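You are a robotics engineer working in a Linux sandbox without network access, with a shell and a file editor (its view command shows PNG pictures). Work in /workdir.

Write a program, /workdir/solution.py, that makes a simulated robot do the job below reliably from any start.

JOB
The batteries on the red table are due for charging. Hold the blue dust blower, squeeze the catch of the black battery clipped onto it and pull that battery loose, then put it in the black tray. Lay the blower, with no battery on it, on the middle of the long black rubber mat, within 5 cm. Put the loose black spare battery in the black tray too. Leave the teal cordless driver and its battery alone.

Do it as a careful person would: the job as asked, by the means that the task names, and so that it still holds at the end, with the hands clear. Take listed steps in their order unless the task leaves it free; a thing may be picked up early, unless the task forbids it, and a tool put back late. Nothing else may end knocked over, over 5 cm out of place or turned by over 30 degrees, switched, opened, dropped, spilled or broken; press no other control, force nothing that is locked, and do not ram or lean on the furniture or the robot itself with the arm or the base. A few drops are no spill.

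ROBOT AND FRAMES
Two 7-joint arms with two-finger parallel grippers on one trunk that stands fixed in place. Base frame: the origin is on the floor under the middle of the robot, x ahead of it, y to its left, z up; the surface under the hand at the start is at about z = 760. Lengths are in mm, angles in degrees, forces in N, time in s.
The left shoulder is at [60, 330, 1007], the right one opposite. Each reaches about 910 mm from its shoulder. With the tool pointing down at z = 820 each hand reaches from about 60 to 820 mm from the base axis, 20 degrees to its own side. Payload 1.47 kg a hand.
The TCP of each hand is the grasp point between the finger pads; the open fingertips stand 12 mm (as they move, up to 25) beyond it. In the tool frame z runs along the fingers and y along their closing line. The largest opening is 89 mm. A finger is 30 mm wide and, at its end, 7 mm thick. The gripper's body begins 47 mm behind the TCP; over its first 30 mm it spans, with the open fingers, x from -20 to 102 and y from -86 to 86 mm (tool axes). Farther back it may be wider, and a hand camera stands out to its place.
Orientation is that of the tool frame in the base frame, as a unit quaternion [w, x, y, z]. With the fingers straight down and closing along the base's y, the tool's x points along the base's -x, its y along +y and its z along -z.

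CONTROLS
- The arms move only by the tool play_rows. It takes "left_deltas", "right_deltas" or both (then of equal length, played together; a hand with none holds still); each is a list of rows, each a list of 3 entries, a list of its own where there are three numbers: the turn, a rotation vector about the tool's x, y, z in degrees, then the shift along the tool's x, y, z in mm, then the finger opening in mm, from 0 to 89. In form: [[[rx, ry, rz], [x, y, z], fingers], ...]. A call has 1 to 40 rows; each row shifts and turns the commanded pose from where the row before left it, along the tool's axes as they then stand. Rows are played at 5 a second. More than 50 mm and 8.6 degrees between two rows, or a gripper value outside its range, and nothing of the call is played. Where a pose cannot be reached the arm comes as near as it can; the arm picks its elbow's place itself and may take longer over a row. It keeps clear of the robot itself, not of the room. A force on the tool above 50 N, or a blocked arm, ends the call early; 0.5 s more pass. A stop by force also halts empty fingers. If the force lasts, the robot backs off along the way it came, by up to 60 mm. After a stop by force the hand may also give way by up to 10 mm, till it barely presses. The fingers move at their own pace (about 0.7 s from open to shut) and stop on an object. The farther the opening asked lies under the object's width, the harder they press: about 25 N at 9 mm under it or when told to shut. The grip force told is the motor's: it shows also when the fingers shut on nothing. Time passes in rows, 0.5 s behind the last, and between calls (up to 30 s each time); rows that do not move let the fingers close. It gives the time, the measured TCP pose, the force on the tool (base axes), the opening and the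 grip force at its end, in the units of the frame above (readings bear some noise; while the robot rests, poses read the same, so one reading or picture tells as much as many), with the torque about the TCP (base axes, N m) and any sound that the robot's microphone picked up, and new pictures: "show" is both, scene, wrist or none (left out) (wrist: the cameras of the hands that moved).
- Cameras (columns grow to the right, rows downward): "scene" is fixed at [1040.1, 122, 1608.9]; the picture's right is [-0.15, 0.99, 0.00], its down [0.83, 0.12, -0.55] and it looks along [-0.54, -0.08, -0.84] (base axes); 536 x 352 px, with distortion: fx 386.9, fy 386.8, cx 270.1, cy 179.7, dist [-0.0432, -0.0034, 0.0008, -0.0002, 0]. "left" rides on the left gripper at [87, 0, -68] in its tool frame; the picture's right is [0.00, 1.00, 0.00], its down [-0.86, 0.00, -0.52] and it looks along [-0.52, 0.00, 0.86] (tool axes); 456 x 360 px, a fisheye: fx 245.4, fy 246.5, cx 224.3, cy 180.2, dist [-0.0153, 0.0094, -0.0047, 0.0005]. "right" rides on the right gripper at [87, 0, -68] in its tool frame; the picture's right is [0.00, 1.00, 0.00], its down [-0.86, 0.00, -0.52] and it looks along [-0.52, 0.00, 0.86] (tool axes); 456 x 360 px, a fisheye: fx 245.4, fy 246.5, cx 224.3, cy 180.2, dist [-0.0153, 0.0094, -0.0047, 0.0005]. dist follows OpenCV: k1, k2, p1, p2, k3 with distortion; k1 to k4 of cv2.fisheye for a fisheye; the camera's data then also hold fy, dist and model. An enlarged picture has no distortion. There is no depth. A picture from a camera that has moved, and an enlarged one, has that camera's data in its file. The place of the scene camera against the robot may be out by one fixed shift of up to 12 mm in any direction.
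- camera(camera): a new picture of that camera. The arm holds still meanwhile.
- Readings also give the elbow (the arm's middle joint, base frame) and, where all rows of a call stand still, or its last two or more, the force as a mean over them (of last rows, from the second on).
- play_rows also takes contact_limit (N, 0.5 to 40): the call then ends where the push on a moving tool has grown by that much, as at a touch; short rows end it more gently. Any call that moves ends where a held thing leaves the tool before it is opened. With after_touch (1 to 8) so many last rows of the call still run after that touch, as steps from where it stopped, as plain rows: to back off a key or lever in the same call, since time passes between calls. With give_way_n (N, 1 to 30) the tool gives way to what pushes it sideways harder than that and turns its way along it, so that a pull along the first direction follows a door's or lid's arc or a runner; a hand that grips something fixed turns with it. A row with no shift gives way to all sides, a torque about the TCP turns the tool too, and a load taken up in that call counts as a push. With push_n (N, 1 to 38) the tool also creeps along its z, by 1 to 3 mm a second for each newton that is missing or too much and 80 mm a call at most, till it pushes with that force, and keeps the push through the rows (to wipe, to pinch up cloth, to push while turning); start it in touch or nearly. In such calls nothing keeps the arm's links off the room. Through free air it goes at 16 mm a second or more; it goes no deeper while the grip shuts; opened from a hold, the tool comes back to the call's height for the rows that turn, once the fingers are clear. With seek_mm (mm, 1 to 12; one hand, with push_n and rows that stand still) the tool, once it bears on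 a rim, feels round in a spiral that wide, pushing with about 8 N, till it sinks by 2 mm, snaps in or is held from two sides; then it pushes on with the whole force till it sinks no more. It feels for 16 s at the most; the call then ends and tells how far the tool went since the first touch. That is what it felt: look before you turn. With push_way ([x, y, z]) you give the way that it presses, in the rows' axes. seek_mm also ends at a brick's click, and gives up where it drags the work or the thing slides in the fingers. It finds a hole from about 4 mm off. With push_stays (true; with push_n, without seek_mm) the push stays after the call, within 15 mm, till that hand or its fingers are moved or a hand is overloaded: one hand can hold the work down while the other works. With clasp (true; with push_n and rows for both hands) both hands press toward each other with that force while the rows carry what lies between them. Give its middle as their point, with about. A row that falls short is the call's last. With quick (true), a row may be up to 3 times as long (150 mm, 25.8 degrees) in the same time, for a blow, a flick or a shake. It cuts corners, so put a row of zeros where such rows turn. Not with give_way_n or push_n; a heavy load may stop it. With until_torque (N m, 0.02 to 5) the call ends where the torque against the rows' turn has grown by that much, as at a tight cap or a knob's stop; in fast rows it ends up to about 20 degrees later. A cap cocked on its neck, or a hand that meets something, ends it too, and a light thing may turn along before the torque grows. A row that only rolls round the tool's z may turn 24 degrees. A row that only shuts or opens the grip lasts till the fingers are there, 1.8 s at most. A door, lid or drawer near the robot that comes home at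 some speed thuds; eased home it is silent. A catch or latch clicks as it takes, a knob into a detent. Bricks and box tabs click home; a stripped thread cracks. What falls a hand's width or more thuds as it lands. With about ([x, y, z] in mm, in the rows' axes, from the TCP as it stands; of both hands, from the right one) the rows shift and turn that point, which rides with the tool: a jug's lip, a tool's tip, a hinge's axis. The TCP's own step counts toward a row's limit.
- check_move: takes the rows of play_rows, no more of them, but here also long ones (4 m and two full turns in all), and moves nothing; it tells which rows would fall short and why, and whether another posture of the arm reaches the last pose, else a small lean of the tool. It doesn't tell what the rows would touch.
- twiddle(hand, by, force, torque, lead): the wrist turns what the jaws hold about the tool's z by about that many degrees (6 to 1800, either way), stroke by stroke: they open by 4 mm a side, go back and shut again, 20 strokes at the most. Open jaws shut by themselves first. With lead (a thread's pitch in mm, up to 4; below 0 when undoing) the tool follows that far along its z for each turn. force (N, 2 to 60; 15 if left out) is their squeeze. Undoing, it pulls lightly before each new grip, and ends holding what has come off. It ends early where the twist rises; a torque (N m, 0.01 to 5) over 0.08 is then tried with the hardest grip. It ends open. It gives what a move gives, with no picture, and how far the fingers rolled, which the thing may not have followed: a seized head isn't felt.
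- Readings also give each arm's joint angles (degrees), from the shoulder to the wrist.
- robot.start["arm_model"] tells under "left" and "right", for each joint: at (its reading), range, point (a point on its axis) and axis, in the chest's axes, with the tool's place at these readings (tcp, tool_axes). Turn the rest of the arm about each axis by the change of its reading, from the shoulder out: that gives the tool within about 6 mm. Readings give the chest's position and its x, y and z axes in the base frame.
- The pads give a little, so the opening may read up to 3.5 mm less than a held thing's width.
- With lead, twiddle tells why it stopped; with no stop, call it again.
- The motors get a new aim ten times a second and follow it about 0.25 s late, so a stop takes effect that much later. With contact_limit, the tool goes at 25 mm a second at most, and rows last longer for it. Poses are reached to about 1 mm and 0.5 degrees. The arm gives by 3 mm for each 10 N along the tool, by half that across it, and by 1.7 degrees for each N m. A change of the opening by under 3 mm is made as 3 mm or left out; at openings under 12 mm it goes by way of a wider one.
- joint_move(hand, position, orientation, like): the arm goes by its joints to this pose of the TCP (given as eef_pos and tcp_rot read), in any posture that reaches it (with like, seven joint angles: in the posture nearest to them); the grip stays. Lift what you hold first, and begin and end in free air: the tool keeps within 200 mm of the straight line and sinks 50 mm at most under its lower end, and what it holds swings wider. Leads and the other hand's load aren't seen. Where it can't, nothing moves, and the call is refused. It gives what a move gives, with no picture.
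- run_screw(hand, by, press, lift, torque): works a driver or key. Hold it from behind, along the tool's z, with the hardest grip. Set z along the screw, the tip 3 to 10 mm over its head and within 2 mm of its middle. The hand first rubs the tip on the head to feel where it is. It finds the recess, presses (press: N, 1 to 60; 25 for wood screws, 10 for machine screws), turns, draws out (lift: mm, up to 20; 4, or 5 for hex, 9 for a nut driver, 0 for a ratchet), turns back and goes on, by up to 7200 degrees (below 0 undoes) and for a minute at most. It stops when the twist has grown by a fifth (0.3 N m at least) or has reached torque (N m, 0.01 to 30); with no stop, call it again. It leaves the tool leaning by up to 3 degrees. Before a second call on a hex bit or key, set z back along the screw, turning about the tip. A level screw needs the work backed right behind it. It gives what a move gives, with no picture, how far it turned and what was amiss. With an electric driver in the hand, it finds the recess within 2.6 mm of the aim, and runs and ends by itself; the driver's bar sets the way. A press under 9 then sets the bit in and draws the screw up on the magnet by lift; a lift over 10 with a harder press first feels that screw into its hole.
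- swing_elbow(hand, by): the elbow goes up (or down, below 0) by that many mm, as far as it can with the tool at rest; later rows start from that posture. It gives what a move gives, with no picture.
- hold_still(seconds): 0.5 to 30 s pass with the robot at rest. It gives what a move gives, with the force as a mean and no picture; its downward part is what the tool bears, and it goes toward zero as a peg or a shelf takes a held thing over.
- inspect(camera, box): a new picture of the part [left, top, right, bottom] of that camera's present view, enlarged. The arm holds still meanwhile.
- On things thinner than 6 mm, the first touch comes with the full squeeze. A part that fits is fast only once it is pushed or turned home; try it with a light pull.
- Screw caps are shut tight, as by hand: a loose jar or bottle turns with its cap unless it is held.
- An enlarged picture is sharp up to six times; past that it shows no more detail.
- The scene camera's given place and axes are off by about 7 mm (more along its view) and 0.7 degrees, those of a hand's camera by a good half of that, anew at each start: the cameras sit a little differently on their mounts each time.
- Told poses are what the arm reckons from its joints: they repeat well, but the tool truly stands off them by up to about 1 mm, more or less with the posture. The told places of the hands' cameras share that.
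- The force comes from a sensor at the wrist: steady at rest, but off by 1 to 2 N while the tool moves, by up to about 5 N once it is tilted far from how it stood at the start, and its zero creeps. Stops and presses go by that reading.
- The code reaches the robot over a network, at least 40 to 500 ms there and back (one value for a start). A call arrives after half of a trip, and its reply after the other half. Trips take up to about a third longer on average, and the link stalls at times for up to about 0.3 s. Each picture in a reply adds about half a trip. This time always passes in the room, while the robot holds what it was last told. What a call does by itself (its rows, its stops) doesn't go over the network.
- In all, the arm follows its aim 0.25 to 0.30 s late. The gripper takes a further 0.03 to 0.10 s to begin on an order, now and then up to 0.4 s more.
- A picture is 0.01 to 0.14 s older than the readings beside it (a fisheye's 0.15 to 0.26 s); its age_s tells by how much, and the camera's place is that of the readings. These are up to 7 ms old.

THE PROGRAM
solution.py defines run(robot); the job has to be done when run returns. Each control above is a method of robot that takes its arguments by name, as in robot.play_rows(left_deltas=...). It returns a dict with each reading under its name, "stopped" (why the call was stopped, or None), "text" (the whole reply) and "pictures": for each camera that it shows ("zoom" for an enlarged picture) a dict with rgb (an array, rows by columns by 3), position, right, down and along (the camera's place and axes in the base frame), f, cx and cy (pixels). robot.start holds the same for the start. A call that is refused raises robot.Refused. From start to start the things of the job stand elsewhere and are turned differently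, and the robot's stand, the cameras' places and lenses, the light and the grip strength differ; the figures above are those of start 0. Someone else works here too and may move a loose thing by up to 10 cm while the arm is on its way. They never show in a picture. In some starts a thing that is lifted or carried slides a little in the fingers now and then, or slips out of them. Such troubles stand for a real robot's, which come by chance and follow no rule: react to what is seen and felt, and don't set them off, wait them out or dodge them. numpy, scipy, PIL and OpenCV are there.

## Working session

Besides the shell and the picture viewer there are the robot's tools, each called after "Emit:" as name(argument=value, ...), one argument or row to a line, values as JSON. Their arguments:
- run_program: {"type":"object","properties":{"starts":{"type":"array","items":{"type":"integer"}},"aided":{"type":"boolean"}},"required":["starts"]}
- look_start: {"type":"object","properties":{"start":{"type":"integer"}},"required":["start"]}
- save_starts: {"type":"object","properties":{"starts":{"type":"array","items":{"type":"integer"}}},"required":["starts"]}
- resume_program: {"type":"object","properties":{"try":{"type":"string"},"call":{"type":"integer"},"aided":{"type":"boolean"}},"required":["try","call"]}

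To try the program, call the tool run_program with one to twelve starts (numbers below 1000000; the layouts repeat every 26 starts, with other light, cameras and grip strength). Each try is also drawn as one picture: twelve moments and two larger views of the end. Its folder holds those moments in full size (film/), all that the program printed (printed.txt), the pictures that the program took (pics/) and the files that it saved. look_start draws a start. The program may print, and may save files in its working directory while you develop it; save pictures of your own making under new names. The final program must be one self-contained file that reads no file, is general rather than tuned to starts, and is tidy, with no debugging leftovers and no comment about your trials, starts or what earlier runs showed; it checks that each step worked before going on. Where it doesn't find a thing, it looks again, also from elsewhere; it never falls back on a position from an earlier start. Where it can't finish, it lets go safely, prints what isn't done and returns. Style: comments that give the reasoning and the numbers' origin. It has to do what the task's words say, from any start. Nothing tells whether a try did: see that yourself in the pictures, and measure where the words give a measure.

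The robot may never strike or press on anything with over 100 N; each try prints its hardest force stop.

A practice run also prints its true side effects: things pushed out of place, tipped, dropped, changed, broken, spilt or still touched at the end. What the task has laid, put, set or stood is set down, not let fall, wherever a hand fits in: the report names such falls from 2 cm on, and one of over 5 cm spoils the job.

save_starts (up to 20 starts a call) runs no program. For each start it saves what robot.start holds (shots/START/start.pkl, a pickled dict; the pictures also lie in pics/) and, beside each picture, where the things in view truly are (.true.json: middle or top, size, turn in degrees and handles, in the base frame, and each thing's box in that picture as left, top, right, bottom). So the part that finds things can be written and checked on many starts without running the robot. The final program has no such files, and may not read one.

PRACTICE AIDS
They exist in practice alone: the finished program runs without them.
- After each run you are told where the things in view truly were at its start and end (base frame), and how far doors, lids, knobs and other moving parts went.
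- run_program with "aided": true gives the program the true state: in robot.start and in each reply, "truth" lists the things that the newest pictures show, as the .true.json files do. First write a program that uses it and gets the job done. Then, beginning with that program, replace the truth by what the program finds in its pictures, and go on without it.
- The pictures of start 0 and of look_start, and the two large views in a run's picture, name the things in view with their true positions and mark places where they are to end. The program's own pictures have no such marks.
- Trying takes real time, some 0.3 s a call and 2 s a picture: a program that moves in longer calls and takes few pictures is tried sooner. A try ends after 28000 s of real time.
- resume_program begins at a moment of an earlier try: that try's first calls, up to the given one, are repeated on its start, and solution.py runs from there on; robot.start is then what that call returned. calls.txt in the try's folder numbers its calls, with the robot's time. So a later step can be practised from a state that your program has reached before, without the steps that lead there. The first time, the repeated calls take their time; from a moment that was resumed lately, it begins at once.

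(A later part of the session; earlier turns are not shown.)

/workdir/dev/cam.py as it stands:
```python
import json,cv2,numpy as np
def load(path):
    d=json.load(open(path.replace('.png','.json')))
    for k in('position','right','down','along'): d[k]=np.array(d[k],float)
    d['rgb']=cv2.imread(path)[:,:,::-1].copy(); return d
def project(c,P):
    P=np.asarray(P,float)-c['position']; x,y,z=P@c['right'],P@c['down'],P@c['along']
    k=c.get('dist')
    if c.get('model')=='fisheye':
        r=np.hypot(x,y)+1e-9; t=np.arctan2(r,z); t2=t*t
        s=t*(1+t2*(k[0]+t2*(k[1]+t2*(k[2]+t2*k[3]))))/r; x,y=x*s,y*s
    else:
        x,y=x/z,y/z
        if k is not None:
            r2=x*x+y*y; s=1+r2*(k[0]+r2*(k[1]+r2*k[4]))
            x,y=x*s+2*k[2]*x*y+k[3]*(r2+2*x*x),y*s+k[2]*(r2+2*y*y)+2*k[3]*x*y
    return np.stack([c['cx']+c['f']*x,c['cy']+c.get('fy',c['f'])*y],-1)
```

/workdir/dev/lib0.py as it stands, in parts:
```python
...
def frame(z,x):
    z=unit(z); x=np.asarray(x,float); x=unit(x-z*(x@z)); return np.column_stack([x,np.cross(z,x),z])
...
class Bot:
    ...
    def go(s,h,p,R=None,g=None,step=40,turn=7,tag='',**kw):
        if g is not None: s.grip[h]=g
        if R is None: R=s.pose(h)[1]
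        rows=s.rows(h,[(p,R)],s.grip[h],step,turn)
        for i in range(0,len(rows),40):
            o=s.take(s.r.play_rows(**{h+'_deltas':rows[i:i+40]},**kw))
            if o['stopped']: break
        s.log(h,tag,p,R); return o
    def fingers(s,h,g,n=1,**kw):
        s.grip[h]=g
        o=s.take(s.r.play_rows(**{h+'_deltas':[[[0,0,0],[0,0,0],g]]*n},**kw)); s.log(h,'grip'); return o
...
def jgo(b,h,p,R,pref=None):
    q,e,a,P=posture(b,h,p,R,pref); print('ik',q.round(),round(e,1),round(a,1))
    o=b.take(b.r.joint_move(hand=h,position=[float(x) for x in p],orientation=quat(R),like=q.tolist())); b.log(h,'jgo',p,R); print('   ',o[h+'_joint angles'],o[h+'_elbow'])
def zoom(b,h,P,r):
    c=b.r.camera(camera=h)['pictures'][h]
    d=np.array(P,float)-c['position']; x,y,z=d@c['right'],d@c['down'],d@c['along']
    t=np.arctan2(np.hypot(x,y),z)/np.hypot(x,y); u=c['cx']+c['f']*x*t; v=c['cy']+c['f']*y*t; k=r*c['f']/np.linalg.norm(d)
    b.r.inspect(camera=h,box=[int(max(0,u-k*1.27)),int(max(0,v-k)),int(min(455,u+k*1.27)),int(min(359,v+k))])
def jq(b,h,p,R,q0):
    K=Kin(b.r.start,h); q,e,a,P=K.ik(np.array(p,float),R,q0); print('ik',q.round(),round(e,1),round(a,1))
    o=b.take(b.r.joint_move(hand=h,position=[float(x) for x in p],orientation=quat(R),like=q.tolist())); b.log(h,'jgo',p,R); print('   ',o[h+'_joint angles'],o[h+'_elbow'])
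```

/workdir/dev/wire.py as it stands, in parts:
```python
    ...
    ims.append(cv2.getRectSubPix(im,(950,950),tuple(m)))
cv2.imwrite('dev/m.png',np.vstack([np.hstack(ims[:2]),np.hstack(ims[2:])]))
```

```bash
cd /workdir; cat > dev/e9.py <<'E'
def run(robot):
    b=Bot(robot); Z=np.array([0,0,1.])
    b.go('right',[480,-170,1060],frame(-Z,[-1,0,0]))
    jq(b,'left',[480,130,1050],frame([0,-1,0],Z),[0,20,0,100,90,90,0])
    zoom(b,'left',[480,-170,1110],110)
    jgo(b,'right',[480,-170,1060],frame(-Z,[0,-1,0]))
    zoom(b,'left',[480,-170,1110],110)
    b.fingers('right',62)
    zoom(b,'left',[480,-170,1110],110)
E
cat dev/lib0.py dev/e9.py > solution.py
cat > dev/grid.py <<'E'
import sys,glob; sys.path.insert(0,'dev')
from cam import *
ims=[]
for f in sorted(glob.glob(sys.argv[1]+'/pics/*zoom.png')):
    c=load(f); g=np.mgrid[230:-40:-.5,120:-120:-.5]
    P=np.stack([480+g[1],0*g[0]-170,1060+g[0]],-1); uv=project(c,P).astype(np.float32)
    im=cv2.remap(c['rgb'][:,:,::-1],uv[...,0],uv[...,1],cv2.INTER_CUBIC); im=(255*(im/255)**.6).astype(np.uint8)
    for h in range(-20,230,20): y=int((230-h)*2); cv2.line(im,(0,y),(479,y),(0,200,255),1); cv2.putText(im,str(h),(0,y-2),0,.4,(0,0,255))
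    for x in range(-100,101,20): u=int((120-x)*2); cv2.line(im,(u,0),(u,539),(0,200,255),1); cv2.putText(im,str(x),(u,10),0,.4,(0,0,255))
    ims.append(im)
cv2.imwrite('dev/m.png',np.hstack(ims))
E
```

```text
(no output)
```

Emit:
run_program(
  starts=[4],
  aided=true,
)

```text
start 4: the program ran to its end; ended at 16 s after 10 calls; force stops 0; side effects: none; picture: runs/014_start4/film.png
truly, at the start (base frame, mm): dust blower middle [650.0, 214.0, 836.0], turned -98.0 degrees; blower battery pack middle [700.0, 171.0, 926.0], turned -98.0 degrees; ticket tray top [420.0, -170.0, 763.0], turned -90.0 degrees; rubber bench mat middle [535.0, 165.0, 761.0], turned -86.0 degrees; spare battery pack middle [624.0, -24.0, 777.0], turned 71.0 degrees; ticket tray middle [420.0, -170.0, 777.0], turned -90.0 degrees; spare battery pack release catch middle [589.0, -12.0, 778.0], turned to -0.0 degrees (shut 0.0, open 14.0)
truly, at the end (base frame, mm): dust blower middle [650.0, 214.0, 836.0], turned -98.0 degrees; blower battery pack middle [700.0, 171.0, 926.0], turned -98.0 degrees; ticket tray top [420.0, -170.0, 763.0], turned -90.0 degrees; rubber bench mat middle [535.0, 165.0, 761.0], turned -86.0 degrees; spare battery pack middle [624.0, -24.0, 777.0], turned 71.0 degrees; blower battery pack release catch middle [737.0, 166.0, 927.0], turned to -0.0 degrees (shut 0.0, open 14.0); ticket tray middle [420.0, -170.0, 777.0], turned -90.0 degrees; spare battery pack release catch middle [589.0, -12.0, 778.0], turned to -0.0 degrees (shut 0.0, open 14.0); dust blower trigger middle [700.0, 254.0, 836.0], slid to -0.0 (shut 0.0, open 5.0); axial fan middle [460.0, -370.0, 771.0], turned -75.0 degrees; axial fan middle [670.0,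 -251.0, 771.0], turned -70.0 degrees; lamp blower middle [723.0, -154.0, 777.0], turned -50.0 degrees; projection lens middle [770.0, 45.0, 802.0], turned -90.0 degrees; main board middle [600.0, -440.0, 767.0], turned -10.0 degrees; transformer middle [800.0, -70.0, 773.0], turned -60.0 degrees
truly, parts that move: spare battery pack release catch turns from 0 (shut) to 14 (open) degrees: -0 at the start, -0 to -0 on the way, -0 at the end; blower battery pack release catch turns from 0 (shut) to 14 (open) degrees: -0 at the start, -0 to -0 on the way, -0 at the end; dust blower trigger slides from 0 (shut) to 5 (open) mm: -0 at the start, -0 to -0 on the way, -0 at the end
 right t=1.4 [ 480.4 -171.  1059.6] err [ 0.4 -1.  -0.4] 0.2deg F=[0.3, 0.3, 0.3] T=[-0.05, 0.04, 0.0] gap=88.8 gf=0.0 stop=None
ik [  -4.    4.   -3.  131.   85.   95. -136.] 0.0 0.0
jgo left t=7.5 [ 479.9  130.  1049.3] err [-0.1  0.  -0.7] 0.2deg F=[0.0, 0.1, 0.3] T=[0.04, -0.03, 0.03] gap=88.8 gf=0.0 stop=None
    [-4.5, 4.5, -2.9, 131.2, 84.9, 95.2, -136.0] [134.9, 338.0, 1295.0]
ik [ 21.  -6.  -0. 108.  -0.  78. 111.] 0.0 0.0
jgo right t=14.1 [ 479.8 -170.3 1059.8] err [-0.2 -0.3 -0.2] 0.2deg F=[-0.2, -0.2, 0.0] T=[0.02, -0.03, 0.01] gap=88.8 gf=0.0 stop=None
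    [27.8, -5.9, -6.6, 108.2, -0.7, 77.8, 111.6] [81.8, -325.0, 1304.0]
grip right t=15.8 [ 479.8 -170.3 1059.9]  F=[-0.2, 0.1, 0.1] T=[-0.01, -0.04, 0.0] gap=61.9 gf=0.1 stop=None
```

```bash
cd /workdir; python3 dev/grid.py runs/014_start4
```

```text
(no output)
```

View /workdir/dev/m.png

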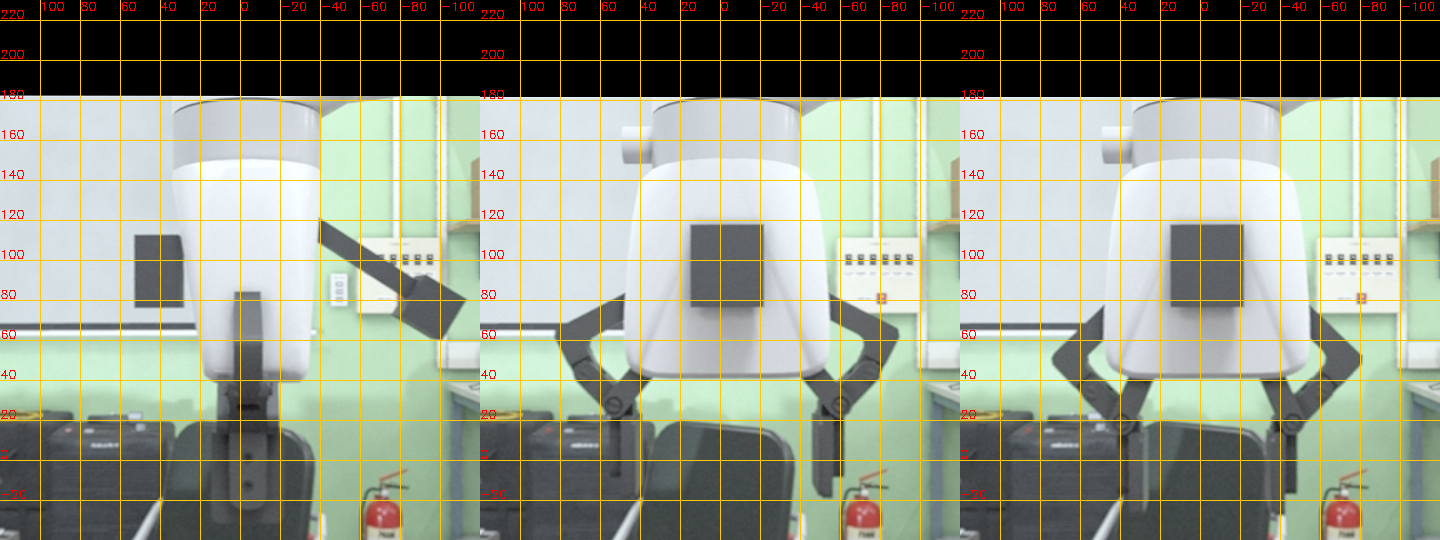

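```bash
cd /workdir; ls; ls dev; cat dev/lib0.py; ls runs
```

```text
dev
pics
runs
shots
solution.py
start0
cam.py
e1.py
e2.py
e3.py
e4.py
e5.py
e6.py
e7.py
e8.py
e9.py
grid.py
ik1.py
lib0.py
list.py
m.png
mont.py
sheet.py
sheet0.png
sheet12.png
sheet18.png
sheet24.png
sheet6.png
wire.py
import numpy as np, cv2, math
from scipy.spatial.transform import Rotation as Rot
def unit(v):
    v=np.asarray(v,float); return v/np.linalg.norm(v)
def frame(z,x):
    z=unit(z); x=np.asarray(x,float); x=unit(x-z*(x@z)); return np.column_stack([x,np.cross(z,x),z])
def quat(R):
    q=Rot.from_matrix(R).as_quat(); return [float(q[3]),*map(float,q[:3])]
def rz(a): return Rot.from_euler('z',a,degrees=True).as_matrix()
CAM=np.array([87.,0,-68]); CAMZ=unit([-0.5182,0,0.8553]); CAMD=unit([-0.8553,0,-0.5182])
def cam_pose(pos,target,down):
    """tool pose with the camera at pos looking at target, picture's down toward `down`"""
    a=unit(np.array(target,float)-pos); d=np.asarray(down,float); d=unit(d-a*(d@a)); r=np.cross(d,a)
    Rc=np.column_stack([r,d,a]); Tc=np.column_stack([[0,1,0],CAMD,CAMZ])
    R=Rc@Tc.T
    return np.array(pos,float)-R@CAM,R
class Bot:
    def __init__(s,robot):
        s.r=robot; s.o=robot.start; s.grip={h:89. for h in('left','right')}
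        s.T={}; s.take(robot.start)
        for h in s.grip:
            if s.o[h+'_grasp_force']>5: s.grip[h]=0.
            else: s.grip[h]=min(89.,s.o[h+'_finger_gap']+.3)
    def take(s,o):
        if 'left_eef_pos' in o: s.o=o
        for t in o.get('truth') or []:
            if 'centre' in t: s.T[t['name']]=t
        return o
    def pose(s,h):
        q=s.o[h+'_tcp_rot']; return np.array(s.o[h+'_eef_pos'],float),Rot.from_quat([*q[1:],q[0]]).as_matrix()
    def rows(s,h,way,g,step=40,turn=7):
        p0,R0=s.pose(h); rows=[]
        for p1,R1 in way:
            p1=np.asarray(p1,float); rv=Rot.from_matrix(R0.T@R1).as_rotvec()
            n=max(1,math.ceil(np.linalg.norm(p1-p0)/step),math.ceil(np.degrees(np.linalg.norm(rv))/turn))
            for i in range(n):
                Ri=R0@Rot.from_rotvec(rv*i/n).as_matrix()
                rows.append([np.degrees(rv/n).tolist(),(Ri.T@(p1-p0)/n).tolist(),float(g)])
            p0,R0=p1,R1
        return rows
    def go(s,h,p,R=None,g=None,step=40,turn=7,tag='',**kw):
        if g is not None: s.grip[h]=g
        if R is None: R=s.pose(h)[1]
        rows=s.rows(h,[(p,R)],s.grip[h],step,turn)
        for i in range(0,len(rows),40):
            o=s.take(s.r.play_rows(**{h+'_deltas':rows[i:i+40]},**kw))
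            if o['stopped']: break
        s.log(h,tag,p,R); return o
    def fingers(s,h,g,n=1,**kw):
        s.grip[h]=g
        o=s.take(s.r.play_rows(**{h+'_deltas':[[[0,0,0],[0,0,0],g]]*n},**kw)); s.log(h,'grip'); return o
    def log(s,h,tag,p=None,R=None):
        o=s.o; P,Q=s.pose(h)
        e='' if p is None else f'err {np.round(P-p,1)} {np.degrees(Rot.from_matrix(Q.T@R).magnitude()):.1f}deg'
        print(f"{tag} {h} t={o['clock']} {P} {e} F={o[h+'_ft_force']} T={o[h+'_torque']} gap={o[h+'_finger_gap']} gf={o[h+'_grasp_force']} stop={o['stopped']}")
def spin(b,h,deg):
    n=math.ceil(abs(deg)/20)
    b.take(b.r.play_rows(**{h+'_deltas':[[[0,0,-deg/n],[0,0,0],b.grip[h]]]*n}))
def still(b,h,tag='still'):
    b.take(b.r.hold_still(seconds=.5)); b.log(h,tag)
def tell(b,*names):
    b.take(b.r.camera(camera='scene'))
    for n in names or('dust blower','blower battery pack'):
        t=b.T.get(n,{}); print('   ',n,t.get('centre'),t.get('yaw'),t.get('tilt'),t.get('now'))
class Kin:
    def __init__(s,start,h):
        m=start['arm_model'][h]; C=np.array(start['chest axes'],float).T; c=np.array(start['chest position'],float)
        s.at=np.array(m['at']); s.rng=np.array(m['range']); s.pt=np.array(m['point'])@C.T+c; s.ax=np.array(m['axis'])@C.T
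        s.ax/=np.linalg.norm(s.ax,axis=1)[:,None]
        s.tcp=C@m['tcp']+c; s.R=C@np.array(m['tool_axes']).T
    def fk(s,q):
        Rs=Rot.from_rotvec(s.ax*np.radians(np.asarray(q)-s.at)[:,None]).as_matrix()
        R=np.eye(3); t=np.zeros(3); P=[];A=[]
        for i in range(7):
            P.append(R@s.pt[i]+t); A.append(R@s.ax[i])
            t=t+R@(s.pt[i]-Rs[i]@s.pt[i]); R=R@Rs[i]
        return R@s.tcp+t,R@s.R,np.array(P),np.array(A)
    def ik(s,p,R,q0,pref=None,it=80):
        q=np.array(q0,float); pref=q.copy() if pref is None else np.array(pref,float)
        for k in range(it):
            t,Q,P,A=s.fk(q)
            e=np.r_[(p-t)/300,Rot.from_matrix(R@Q.T).as_rotvec()]
            J=np.vstack([np.cross(A,t-P).T/300,A.T])
            Ji=J.T@np.linalg.inv(J@J.T+1e-3*np.eye(6))
            d=Ji@e
            if k<it-15: d=d+.2*(np.eye(7)-Ji@J)@np.radians(pref-q)
            d*=min(1,.3/(np.abs(d).max()+1e-9))
            q=np.clip(q+np.degrees(d),s.rng[:,0]+3,s.rng[:,1]-3)
        t,Q,P,A=s.fk(q)
        return q,np.linalg.norm(p-t),np.degrees(Rot.from_matrix(R@Q.T).magnitude()),P
def posture(b,h,p,R,pref=None):
    K=Kin(b.r.start if 'arm_model' in b.r.start else b.m,h); best=None
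    side=1 if h=='left' else -1
    az=math.degrees(math.atan2(p[1]-330*side,p[0]-60))
    for j7 in(-120,0,120):
        q0=np.array([-az*side,10,0,90,0,90,j7]) if pref is None else np.array([*pref[:6],j7])
        q,e,a,P=K.ik(np.array(p,float),R,q0)
        c=e+3*a+abs(q[6])/100+np.abs(q[:6]-q0[:6]).sum()/100
        if best is None or c<best[0]: best=(c,q,e,a,P)
    return best[1:]
def jgo(b,h,p,R,pref=None):
    q,e,a,P=posture(b,h,p,R,pref); print('ik',q.round(),round(e,1),round(a,1))
    o=b.take(b.r.joint_move(hand=h,position=[float(x) for x in p],orientation=quat(R),like=q.tolist())); b.log(h,'jgo',p,R); print('   ',o[h+'_joint angles'],o[h+'_elbow'])
def zoom(b,h,P,r):
    c=b.r.camera(camera=h)['pictures'][h]
    d=np.array(P,float)-c['position']; x,y,z=d@c['right'],d@c['down'],d@c['along']
    t=np.arctan2(np.hypot(x,y),z)/np.hypot(x,y); u=c['cx']+c['f']*x*t; v=c['cy']+c['f']*y*t; k=r*c['f']/np.linalg.norm(d)
    b.r.inspect(camera=h,box=[int(max(0,u-k*1.27)),int(max(0,v-k)),int(min(455,u+k*1.27)),int(min(359,v+k))])
def jq(b,h,p,R,q0):
    K=Kin(b.r.start,h); q,e,a,P=K.ik(np.array(p,float),R,q0); print('ik',q.round(),round(e,1),round(a,1))
    o=b.take(b.r.joint_move(hand=h,position=[float(x) for x in p],orientation=quat(R),like=q.tolist())); b.log(h,'jgo',p,R); print('   ',o[h+'_joint angles'],o[h+'_elbow'])
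003_start14
003_start22
003_start4
003_start9
004_start1
005_start4
006_start4
007_start4
008_start4
009_start4
010_start4
011_start4
012_start4
013_start4
014_start4
```

```bash
cd /workdir; cat dev/cam.py; cat dev/mont.py; cat dev/wire.py; echo ------; cat dev/e8.py; echo -----; cat dev/e7.py; nproc; free -g
```

```text
import json,cv2,numpy as np
def load(path):
    d=json.load(open(path.replace('.png','.json')))
    for k in('position','right','down','along'): d[k]=np.array(d[k],float)
    d['rgb']=cv2.imread(path)[:,:,::-1].copy(); return d
def project(c,P):
    P=np.asarray(P,float)-c['position']; x,y,z=P@c['right'],P@c['down'],P@c['along']
    k=c.get('dist')
    if c.get('model')=='fisheye':
        r=np.hypot(x,y)+1e-9; t=np.arctan2(r,z); t2=t*t
        s=t*(1+t2*(k[0]+t2*(k[1]+t2*(k[2]+t2*k[3]))))/r; x,y=x*s,y*s
    else:
        x,y=x/z,y/z
        if k is not None:
            r2=x*x+y*y; s=1+r2*(k[0]+r2*(k[1]+r2*k[4]))
            x,y=x*s+2*k[2]*x*y+k[3]*(r2+2*x*x),y*s+k[2]*(r2+2*y*y)+2*k[3]*x*y
    return np.stack([c['cx']+c['f']*x,c['cy']+c.get('fy',c['f'])*y],-1)
import sys,cv2,numpy as np
# usage: mont.py out cols scale files...
out,cols,sc=sys.argv[1],int(sys.argv[2]),float(sys.argv[3])
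ims=[]
for f in sys.argv[4:]:
    im=cv2.resize(cv2.imread(f),None,fx=sc,fy=sc,interpolation=cv2.INTER_CUBIC if sc>1 else cv2.INTER_AREA)
    cv2.putText(im,f.replace('runs/','').replace('pics/','')[-34:],(3,14),0,0.45,(0,255,255),1); ims.append(im)
h=max(i.shape[0] for i in ims); w=max(i.shape[1] for i in ims)
rows=(len(ims)+cols-1)//cols
M=np.zeros((rows*h,cols*w,3),np.uint8)
for k,i in enumerate(ims): M[k//cols*h:k//cols*h+i.shape[0],k%cols*w:k%cols*w+i.shape[1]]=i
cv2.imwrite(out,M)
import sys; sys.path.insert(0,'dev')
from cam import *; from lib0 import *
def circ(c,ax,r):
    R=frame(ax,[.3,.2,.9] if abs(ax[2])<.5 else [1,0,0]); t=np.linspace(0,2*np.pi,40)
    return np.array(c)+r*(np.outer(np.cos(t),R[:,0])+np.outer(np.sin(t),R[:,1]))
def box(lo,hi):
    L=[]
    for z in(lo[2],hi[2]): L.append(np.array([[lo[0],lo[1],z],[hi[0],lo[1],z],[hi[0],hi[1],z],[lo[0],hi[1],z],[lo[0],lo[1],z]]))
    for x in(lo[0],hi[0]):
        for y in(lo[1],hi[1]): L.append(np.array([[x,y,lo[2]],[x,y,hi[2]]]))
    return L
n0=np.array([-21,43,881.]); na=unit([-np.cos(np.radians(12)),np.sin(np.radians(12)),0])
L=box([-34,-26,909],[34,26,943])+[circ([-10,4,z],[0,0,1],62) for z in(910,866)]
L+=box([-48,-34,763],[28,42,845])+box([-26,42,806],[4,128,834])
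L+=[circ(n0+na*s,na,r) for s,r in((0,23),(90,23),(92,20),(110,20),(110,15),(143,8))]
ims=[]
for f,o in(('004_start1/pics/004',(700,171)),('004_start1/pics/009',(700,171)),('004_start1/pics/015',(700,171)),('004_start1/pics/019',(700,171))):
    c=load(f'runs/{f}_zoom.png'); k=3.5
    im=cv2.resize(c['rgb'][:,:,::-1],None,fx=k,fy=k,interpolation=cv2.INTER_CUBIC); al=[]
    for l in L:
        uv=(project(c,l@rz(-8).T+[*o,0])+.5)*k-.5; al.append(uv)
        cv2.polylines(im,[np.int32(uv*16)],False,(0,255,255),1,cv2.LINE_AA,4)
    al=np.vstack(al); m=(al.min(0)+al.max(0))/2
    ims.append(cv2.getRectSubPix(im,(950,950),tuple(m)))
cv2.imwrite('dev/m.png',np.vstack([np.hstack(ims[:2]),np.hstack(ims[2:])]))
------
def run(robot):
    b=Bot(robot); Z=np.array([0,0,1.]); b.grip['left']=66
    p,R=b.pose('left'); z=rz(14)@[1,0,0]; R=frame(z,np.cross(z,Z)); p=p-z*3; p[2]=885
    b.go('left',p,R); b.fingers('left',0,2)
    b.go('left',p+Z*25,R,step=4); tell(b,'dust blower')
    z=rz(0)@[1,0,0]; R1=frame(z,np.cross(z,Z)); p1=np.array([530,120,885.])-z*66
    for st in(4,8,15):
        b.go('left',p1+Z*25,R1,step=st); tell(b,'dust blower')
        b.go('left',p+Z*25,R,step=st); tell(b,'dust blower')
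-----
def run(robot):
    b=Bot(robot); Z=np.array([0,0,1.]); b.grip['left']=66
    p,R=b.pose('left'); z=rz(14)@[1,0,0]; R=frame(z,np.cross(z,Z)); p=p-z*3; p[2]=885
    b.go('left',p,R); b.fingers('left',0,2,show='wrist'); tell(b)
    b.go('left',p+Z*15,R,step=4); still(b,'left'); tell(b)
    b.take(robot.hold_still(seconds=5)); tell(b)
    z=rz(0)@[1,0,0]; R=frame(z,np.cross(z,Z)); p=np.array([530,120,885.])-z*66
    b.go('left',p+Z*15,R,step=15); print(b.o['left_joint angles']); still(b,'left'); tell(b)
    b.go('left',p,R,step=4,show='wrist'); still(b,'left'); tell(b)
    c=np.array(b.T['blower battery pack']['centre']); c[2]=0; A=rz(b.T['blower battery pack']['yaw']+90); U,V,Z=A.T
    th=np.radians(12); ph=np.radians(10)
    Y=U*np.cos(th)-Z*np.sin(th); z=-Z*np.cos(th)-U*np.sin(th); z=z*np.cos(ph)+V*np.sin(ph)
    R=frame(z,-V)
    P=c+A@[35,0,916]-Y*35.5-R[:,2]*16
    jgo(b,'right',[420,-150,1100],R)
    b.go('right',P-R[:,2]*100,R,show='both'); print(b.o['right_joint angles'])
    b.go('right',P-R[:,2]*30,R)
    b.go('right',P,R,step=10,contact_limit=5,show='both'); still(b,'right'); print(b.o['right_joint angles'])
    b.fingers('right',0,2,show='both'); b.log('left','')
    N=('dust blower','blower battery pack','blower battery pack release catch')
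    tell(b,*N)
    for k in range(5):
        o=b.go('right',b.pose('right')[0]+Z*6,R,step=2,show='wrist'); b.log('left','   '); tell(b,*N[1:])
        if o['stopped']: break
2
               total        used        free      shared  buff/cache   available
Mem:               3           0           3           0           0           3
Swap:              0           0           0
```

```bash
cd /workdir; cat dev/list.py; python dev/list.py | head -40; ls runs/*/pics | head -150; cat shots/0/pics/000_scene.true.json | head -c 3500
```

```text
import json,pickle
for s in range(26):
    T={}
    for c in ('scene','left','right'):
        for t in json.load(open(f'shots/{s}/pics/000_{c}.true.json'))['things']:
            if 'centre' in t: T.setdefault(t['name'],t)
    d=pickle.load(open(f'shots/{s}/start.pkl','rb'))
    print('==',s,[round(x) for x in d['left_eef_pos']],[round(x) for x in d['right_eef_pos']],[round(x) for x in d['pictures']['scene']['position']],d['chest position'])
    for n,t in sorted(T.items()):
        if 'size' in t: print('   ',n,*[int(x) for x in t['centre']],'|',*[int(x) for x in t['size']],'|',t['yaw'],t['tilt'] or '')
== 0 [378, 267, 1075] [381, -88, 1093] [1040, 122, 1609] [-0.1, 0.0, 1007.0]
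    axial fan 510 -370 771 | 60 60 22 | -75.0 
    blower battery pack 750 171 926 | 52 68 34 | -98.0 
    dust blower 700 214 836 | 184 216 147 | -98.0 
    rubber bench mat 585 165 761 | 170 500 3 | -86.0 
    spare battery pack 623 -22 777 | 52 68 34 | -6.0 
    ticket tray 470 -170 777 | 190 260 35 | -90.0 
== 1 [328, 215, 1160] [381, -90, 1132] [841, 392, 1616] [-0.1, 0.1, 1007.0]
    blower battery pack 700 171 926 | 52 68 34 | -98.0 
    dust blower 650 214 836 | 184 216 147 | -98.0 
    rubber bench mat 535 165 761 | 170 500 3 | -86.0 
    spare battery pack 596 -20 777 | 52 68 34 | -84.0 
    ticket tray 420 -170 777 | 190 260 35 | -90.0 
== 2 [334, 205, 1135] [374, -115, 1164] [952, 394, 1576] [0.0, -0.1, 1007.1]
    blower battery pack 750 171 926 | 52 68 34 | -98.0 
    dust blower 700 214 836 | 184 216 147 | -98.0 
    rubber bench mat 585 165 761 | 170 500 3 | -86.0 
    spare battery pack 568 -13 777 | 52 68 34 | 1.0 
    ticket tray 470 -170 777 | 190 260 35 | -90.0 
== 3 [334, 621, 1106] [372, -123, 1091] [1125, 345, 1632] [0.0, -0.2, 1007.1]
    axial fan 460 -420 771 | 60 60 22 | -75.0 
    blower battery pack 700 121 926 | 52 68 34 | -98.0 
    dust blower 650 164 836 | 184 216 147 | -98.0 
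    rubber bench mat 535 115 761 | 170 500 3 | -86.0 
    spare battery pack 648 -60 777 | 52 68 34 | -66.0 
    ticket tray 420 -220 777 | 190 260 35 | -90.0 
== 4 [311, 642, 1133] [378, -100, 1124] [1291, 354, 1416] [-0.0, -0.1, 1007.0]
    blower battery pack 700 171 926 | 52 68 34 | -98.0 
    dust blower 650 214 836 | 184 216 147 | -98.0 
    rubber bench mat 535 165 761 | 170 500 3 | -86.0 
    spare battery pack 624 -24 777 | 52 68 34 | 71.0 
    ticket tray 420 -170 777 | 190 260 35 | -90.0 
== 5 [331, 210, 1150] [391, -33, 1078] [1029, 342, 1576] [0.1, -0.1, 1006.9]
    axial fan 510 -320 771 | 60 60 22 | -75.0 
    blower battery pack 750 221 926 | 52 68 34 | -98.0 
    dust blower 700 264 836 | 184 216 147 | -98.0 
    rubber bench mat 585 215 761 | 170 500 3 | -86.0 
    spare battery pack 459 30 777 | 52 68 34 | 171.0 
    ticket tray 470 -120 777 | 190 260 35 | -90.0 
== 6 [363, 288, 1107] [378, -100, 1122] [1035, 525, 1464] [-0.1, -0.1, 1007.1]
runs/003_start14/pics:
000_left.json
000_left.png
000_right.json
000_right.png
000_scene.json
000_scene.png
001_zoom.json
001_zoom.png

runs/003_start22/pics:
000_left.json
000_left.png
000_right.json
000_right.png
000_scene.json
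000_scene.png
001_zoom.json
001_zoom.png

runs/003_start4/pics:
000_left.json
000_left.png
000_right.json
000_right.png
000_scene.json
000_scene.png
001_zoom.json
001_zoom.png

runs/003_start9/pics:
000_left.json
000_left.png
000_right.json
000_right.png
000_scene.json
000_scene.png
001_zoom.json
001_zoom.png

runs/004_start1/pics:
000_left.json
000_left.png
000_right.json
000_right.png
000_scene.json
000_scene.png
003_left.json
003_left.png
004_zoom.json
004_zoom.png
008_left.json
008_left.png
009_zoom.json
009_zoom.png
014_left.json
014_left.png
015_zoom.json
015_zoom.png
018_left.json
018_left.png
019_zoom.json
019_zoom.png

runs/005_start4/pics:
000_left.json
000_left.png
000_right.json
000_right.png
000_scene.json
000_scene.png
004_left.json
004_left.png
005_left.json
005_left.png
005_scene.json
005_scene.png
007_left.json
007_left.png
007_scene.json
007_scene.png
010_scene.json
010_scene.png
013_scene.json
013_scene.png
016_scene.json
016_scene.png
019_scene.json
019_scene.png
022_scene.json
022_scene.png
025_scene.json
025_scene.png
026_left.json
026_left.png

runs/006_start4/pics:
000_left.json
000_left.png
000_right.json
000_right.png
000_scene.json
000_scene.png
010_scene.json
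010_scene.png
017_scene.json
017_scene.png
024_right.json
024_right.png
024_scene.json
024_scene.png
025_right.json
025_right.png
025_scene.json
025_scene.png
027_right.json
027_right.png
027_scene.json
027_scene.png
028_scene.json
028_scene.png
031_scene.json
031_scene.png
034_scene.json
034_scene.png
036_scene.json
036_scene.png
038_scene.json
038_scene.png
040_scene.json
040_scene.png
042_scene.json
042_scene.png
044_scene.json
044_scene.png
046_scene.json
046_scene.png

runs/007_start4/pics:
000_left.json
000_left.png
000_right.json
000_right.png
000_scene.json
000_scene.png
013_scene.json
013_scene.png
022_right.json
022_right.png
022_scene.json
{"time_s": 0.0, "things": [{"name": "dust blower", "centre": [700.0, 214.0, 836.0], "size": [184.0, 216.0, 147.0], "yaw": -98.0, "tilt": 0, "foot_top_z": [763.0, 910.0], "box": [283, 206, 369, 302]}, {"name": "blower battery pack", "centre": [750.0, 171.0, 926.0], "size": [52.0, 68.0, 34.0], "yaw": -98.0, "tilt": 0, "foot_top_z": [909.0, 943.0], "box": [295, 236, 331, 279]}, {"name": "ticket tray", "top": [470.0, -170.0, 763.0], "size": [180.0, 250.0], "yaw": -90.0}, {"name": "rubber bench mat", "centre": [585.0, 165.0, 761.0], "size": [170.0, 500.0, 3.0], "yaw": -86.0, "tilt": 0, "foot_top_z": [760.0, 763.0], "box": [267, 140, 347, 329]}, {"name": "spare battery pack", "centre": [623.0, -22.0, 777.0], "size": [52.0, 68.0, 34.0], "yaw": -6.0, "tilt": 0, "foot_top_z": [760.0, 794.0], "box": [215, 206, 248, 235]}, {"name": "ticket tray", "centre": [470.0, -170.0, 777.0], "size": [190.0, 260.0, 35.0], "yaw": -90.0, "tilt": 0, "foot_top_z": [760.0, 795.0], "box": [138, 117, 235, 212]}, {"name": "spare battery pack release catch", "centre": [627.0, 14.0, 778.0], "handles": [[627.0, 17.0, 773.0]], "moves": "turns", "axis": [-0.99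, 0.11, 0.0], "pivot": [627.0, 12.0, 787.0], "now": -0.0, "shut_open": [0.0, 14.0], "box": [244, 216, 249, 231]}, {"name": "dust blower trigger", "centre": [750.0, 254.0, 836.0], "handles": [[750.0, 254.0, 841.0]], "moves": "slides", "axis": [0.0, 0.0, -1.0], "now": -0.0, "shut_open": [0.0, 5.0], "box": [343, 275, 355, 286]}, {"name": "blower battery pack release catch", "centre": [787.0, 166.0, 927.0], "handles": [[789.0, 166.0, 922.0]], "moves": "turns", "axis": [0.14, 0.99, 0.0], "pivot": [784.0, 167.0, 936.0], "now": -0.0, "shut_open": [0.0, 14.0], "box": [301, 270, 317, 280]}, {"name": "axial fan", "centre": [510.0, -370.0, 771.0], "size": [60.0, 60.0, 22.0], "yaw": -75.0, "tilt": 0, "foot_top_z": [760.0, 782.0], "box": [99, 153, 128, 177]}]}Exception ignored on flushing sys.stdout:
BrokenPipeError: [Errno 32] Broken pipe
```

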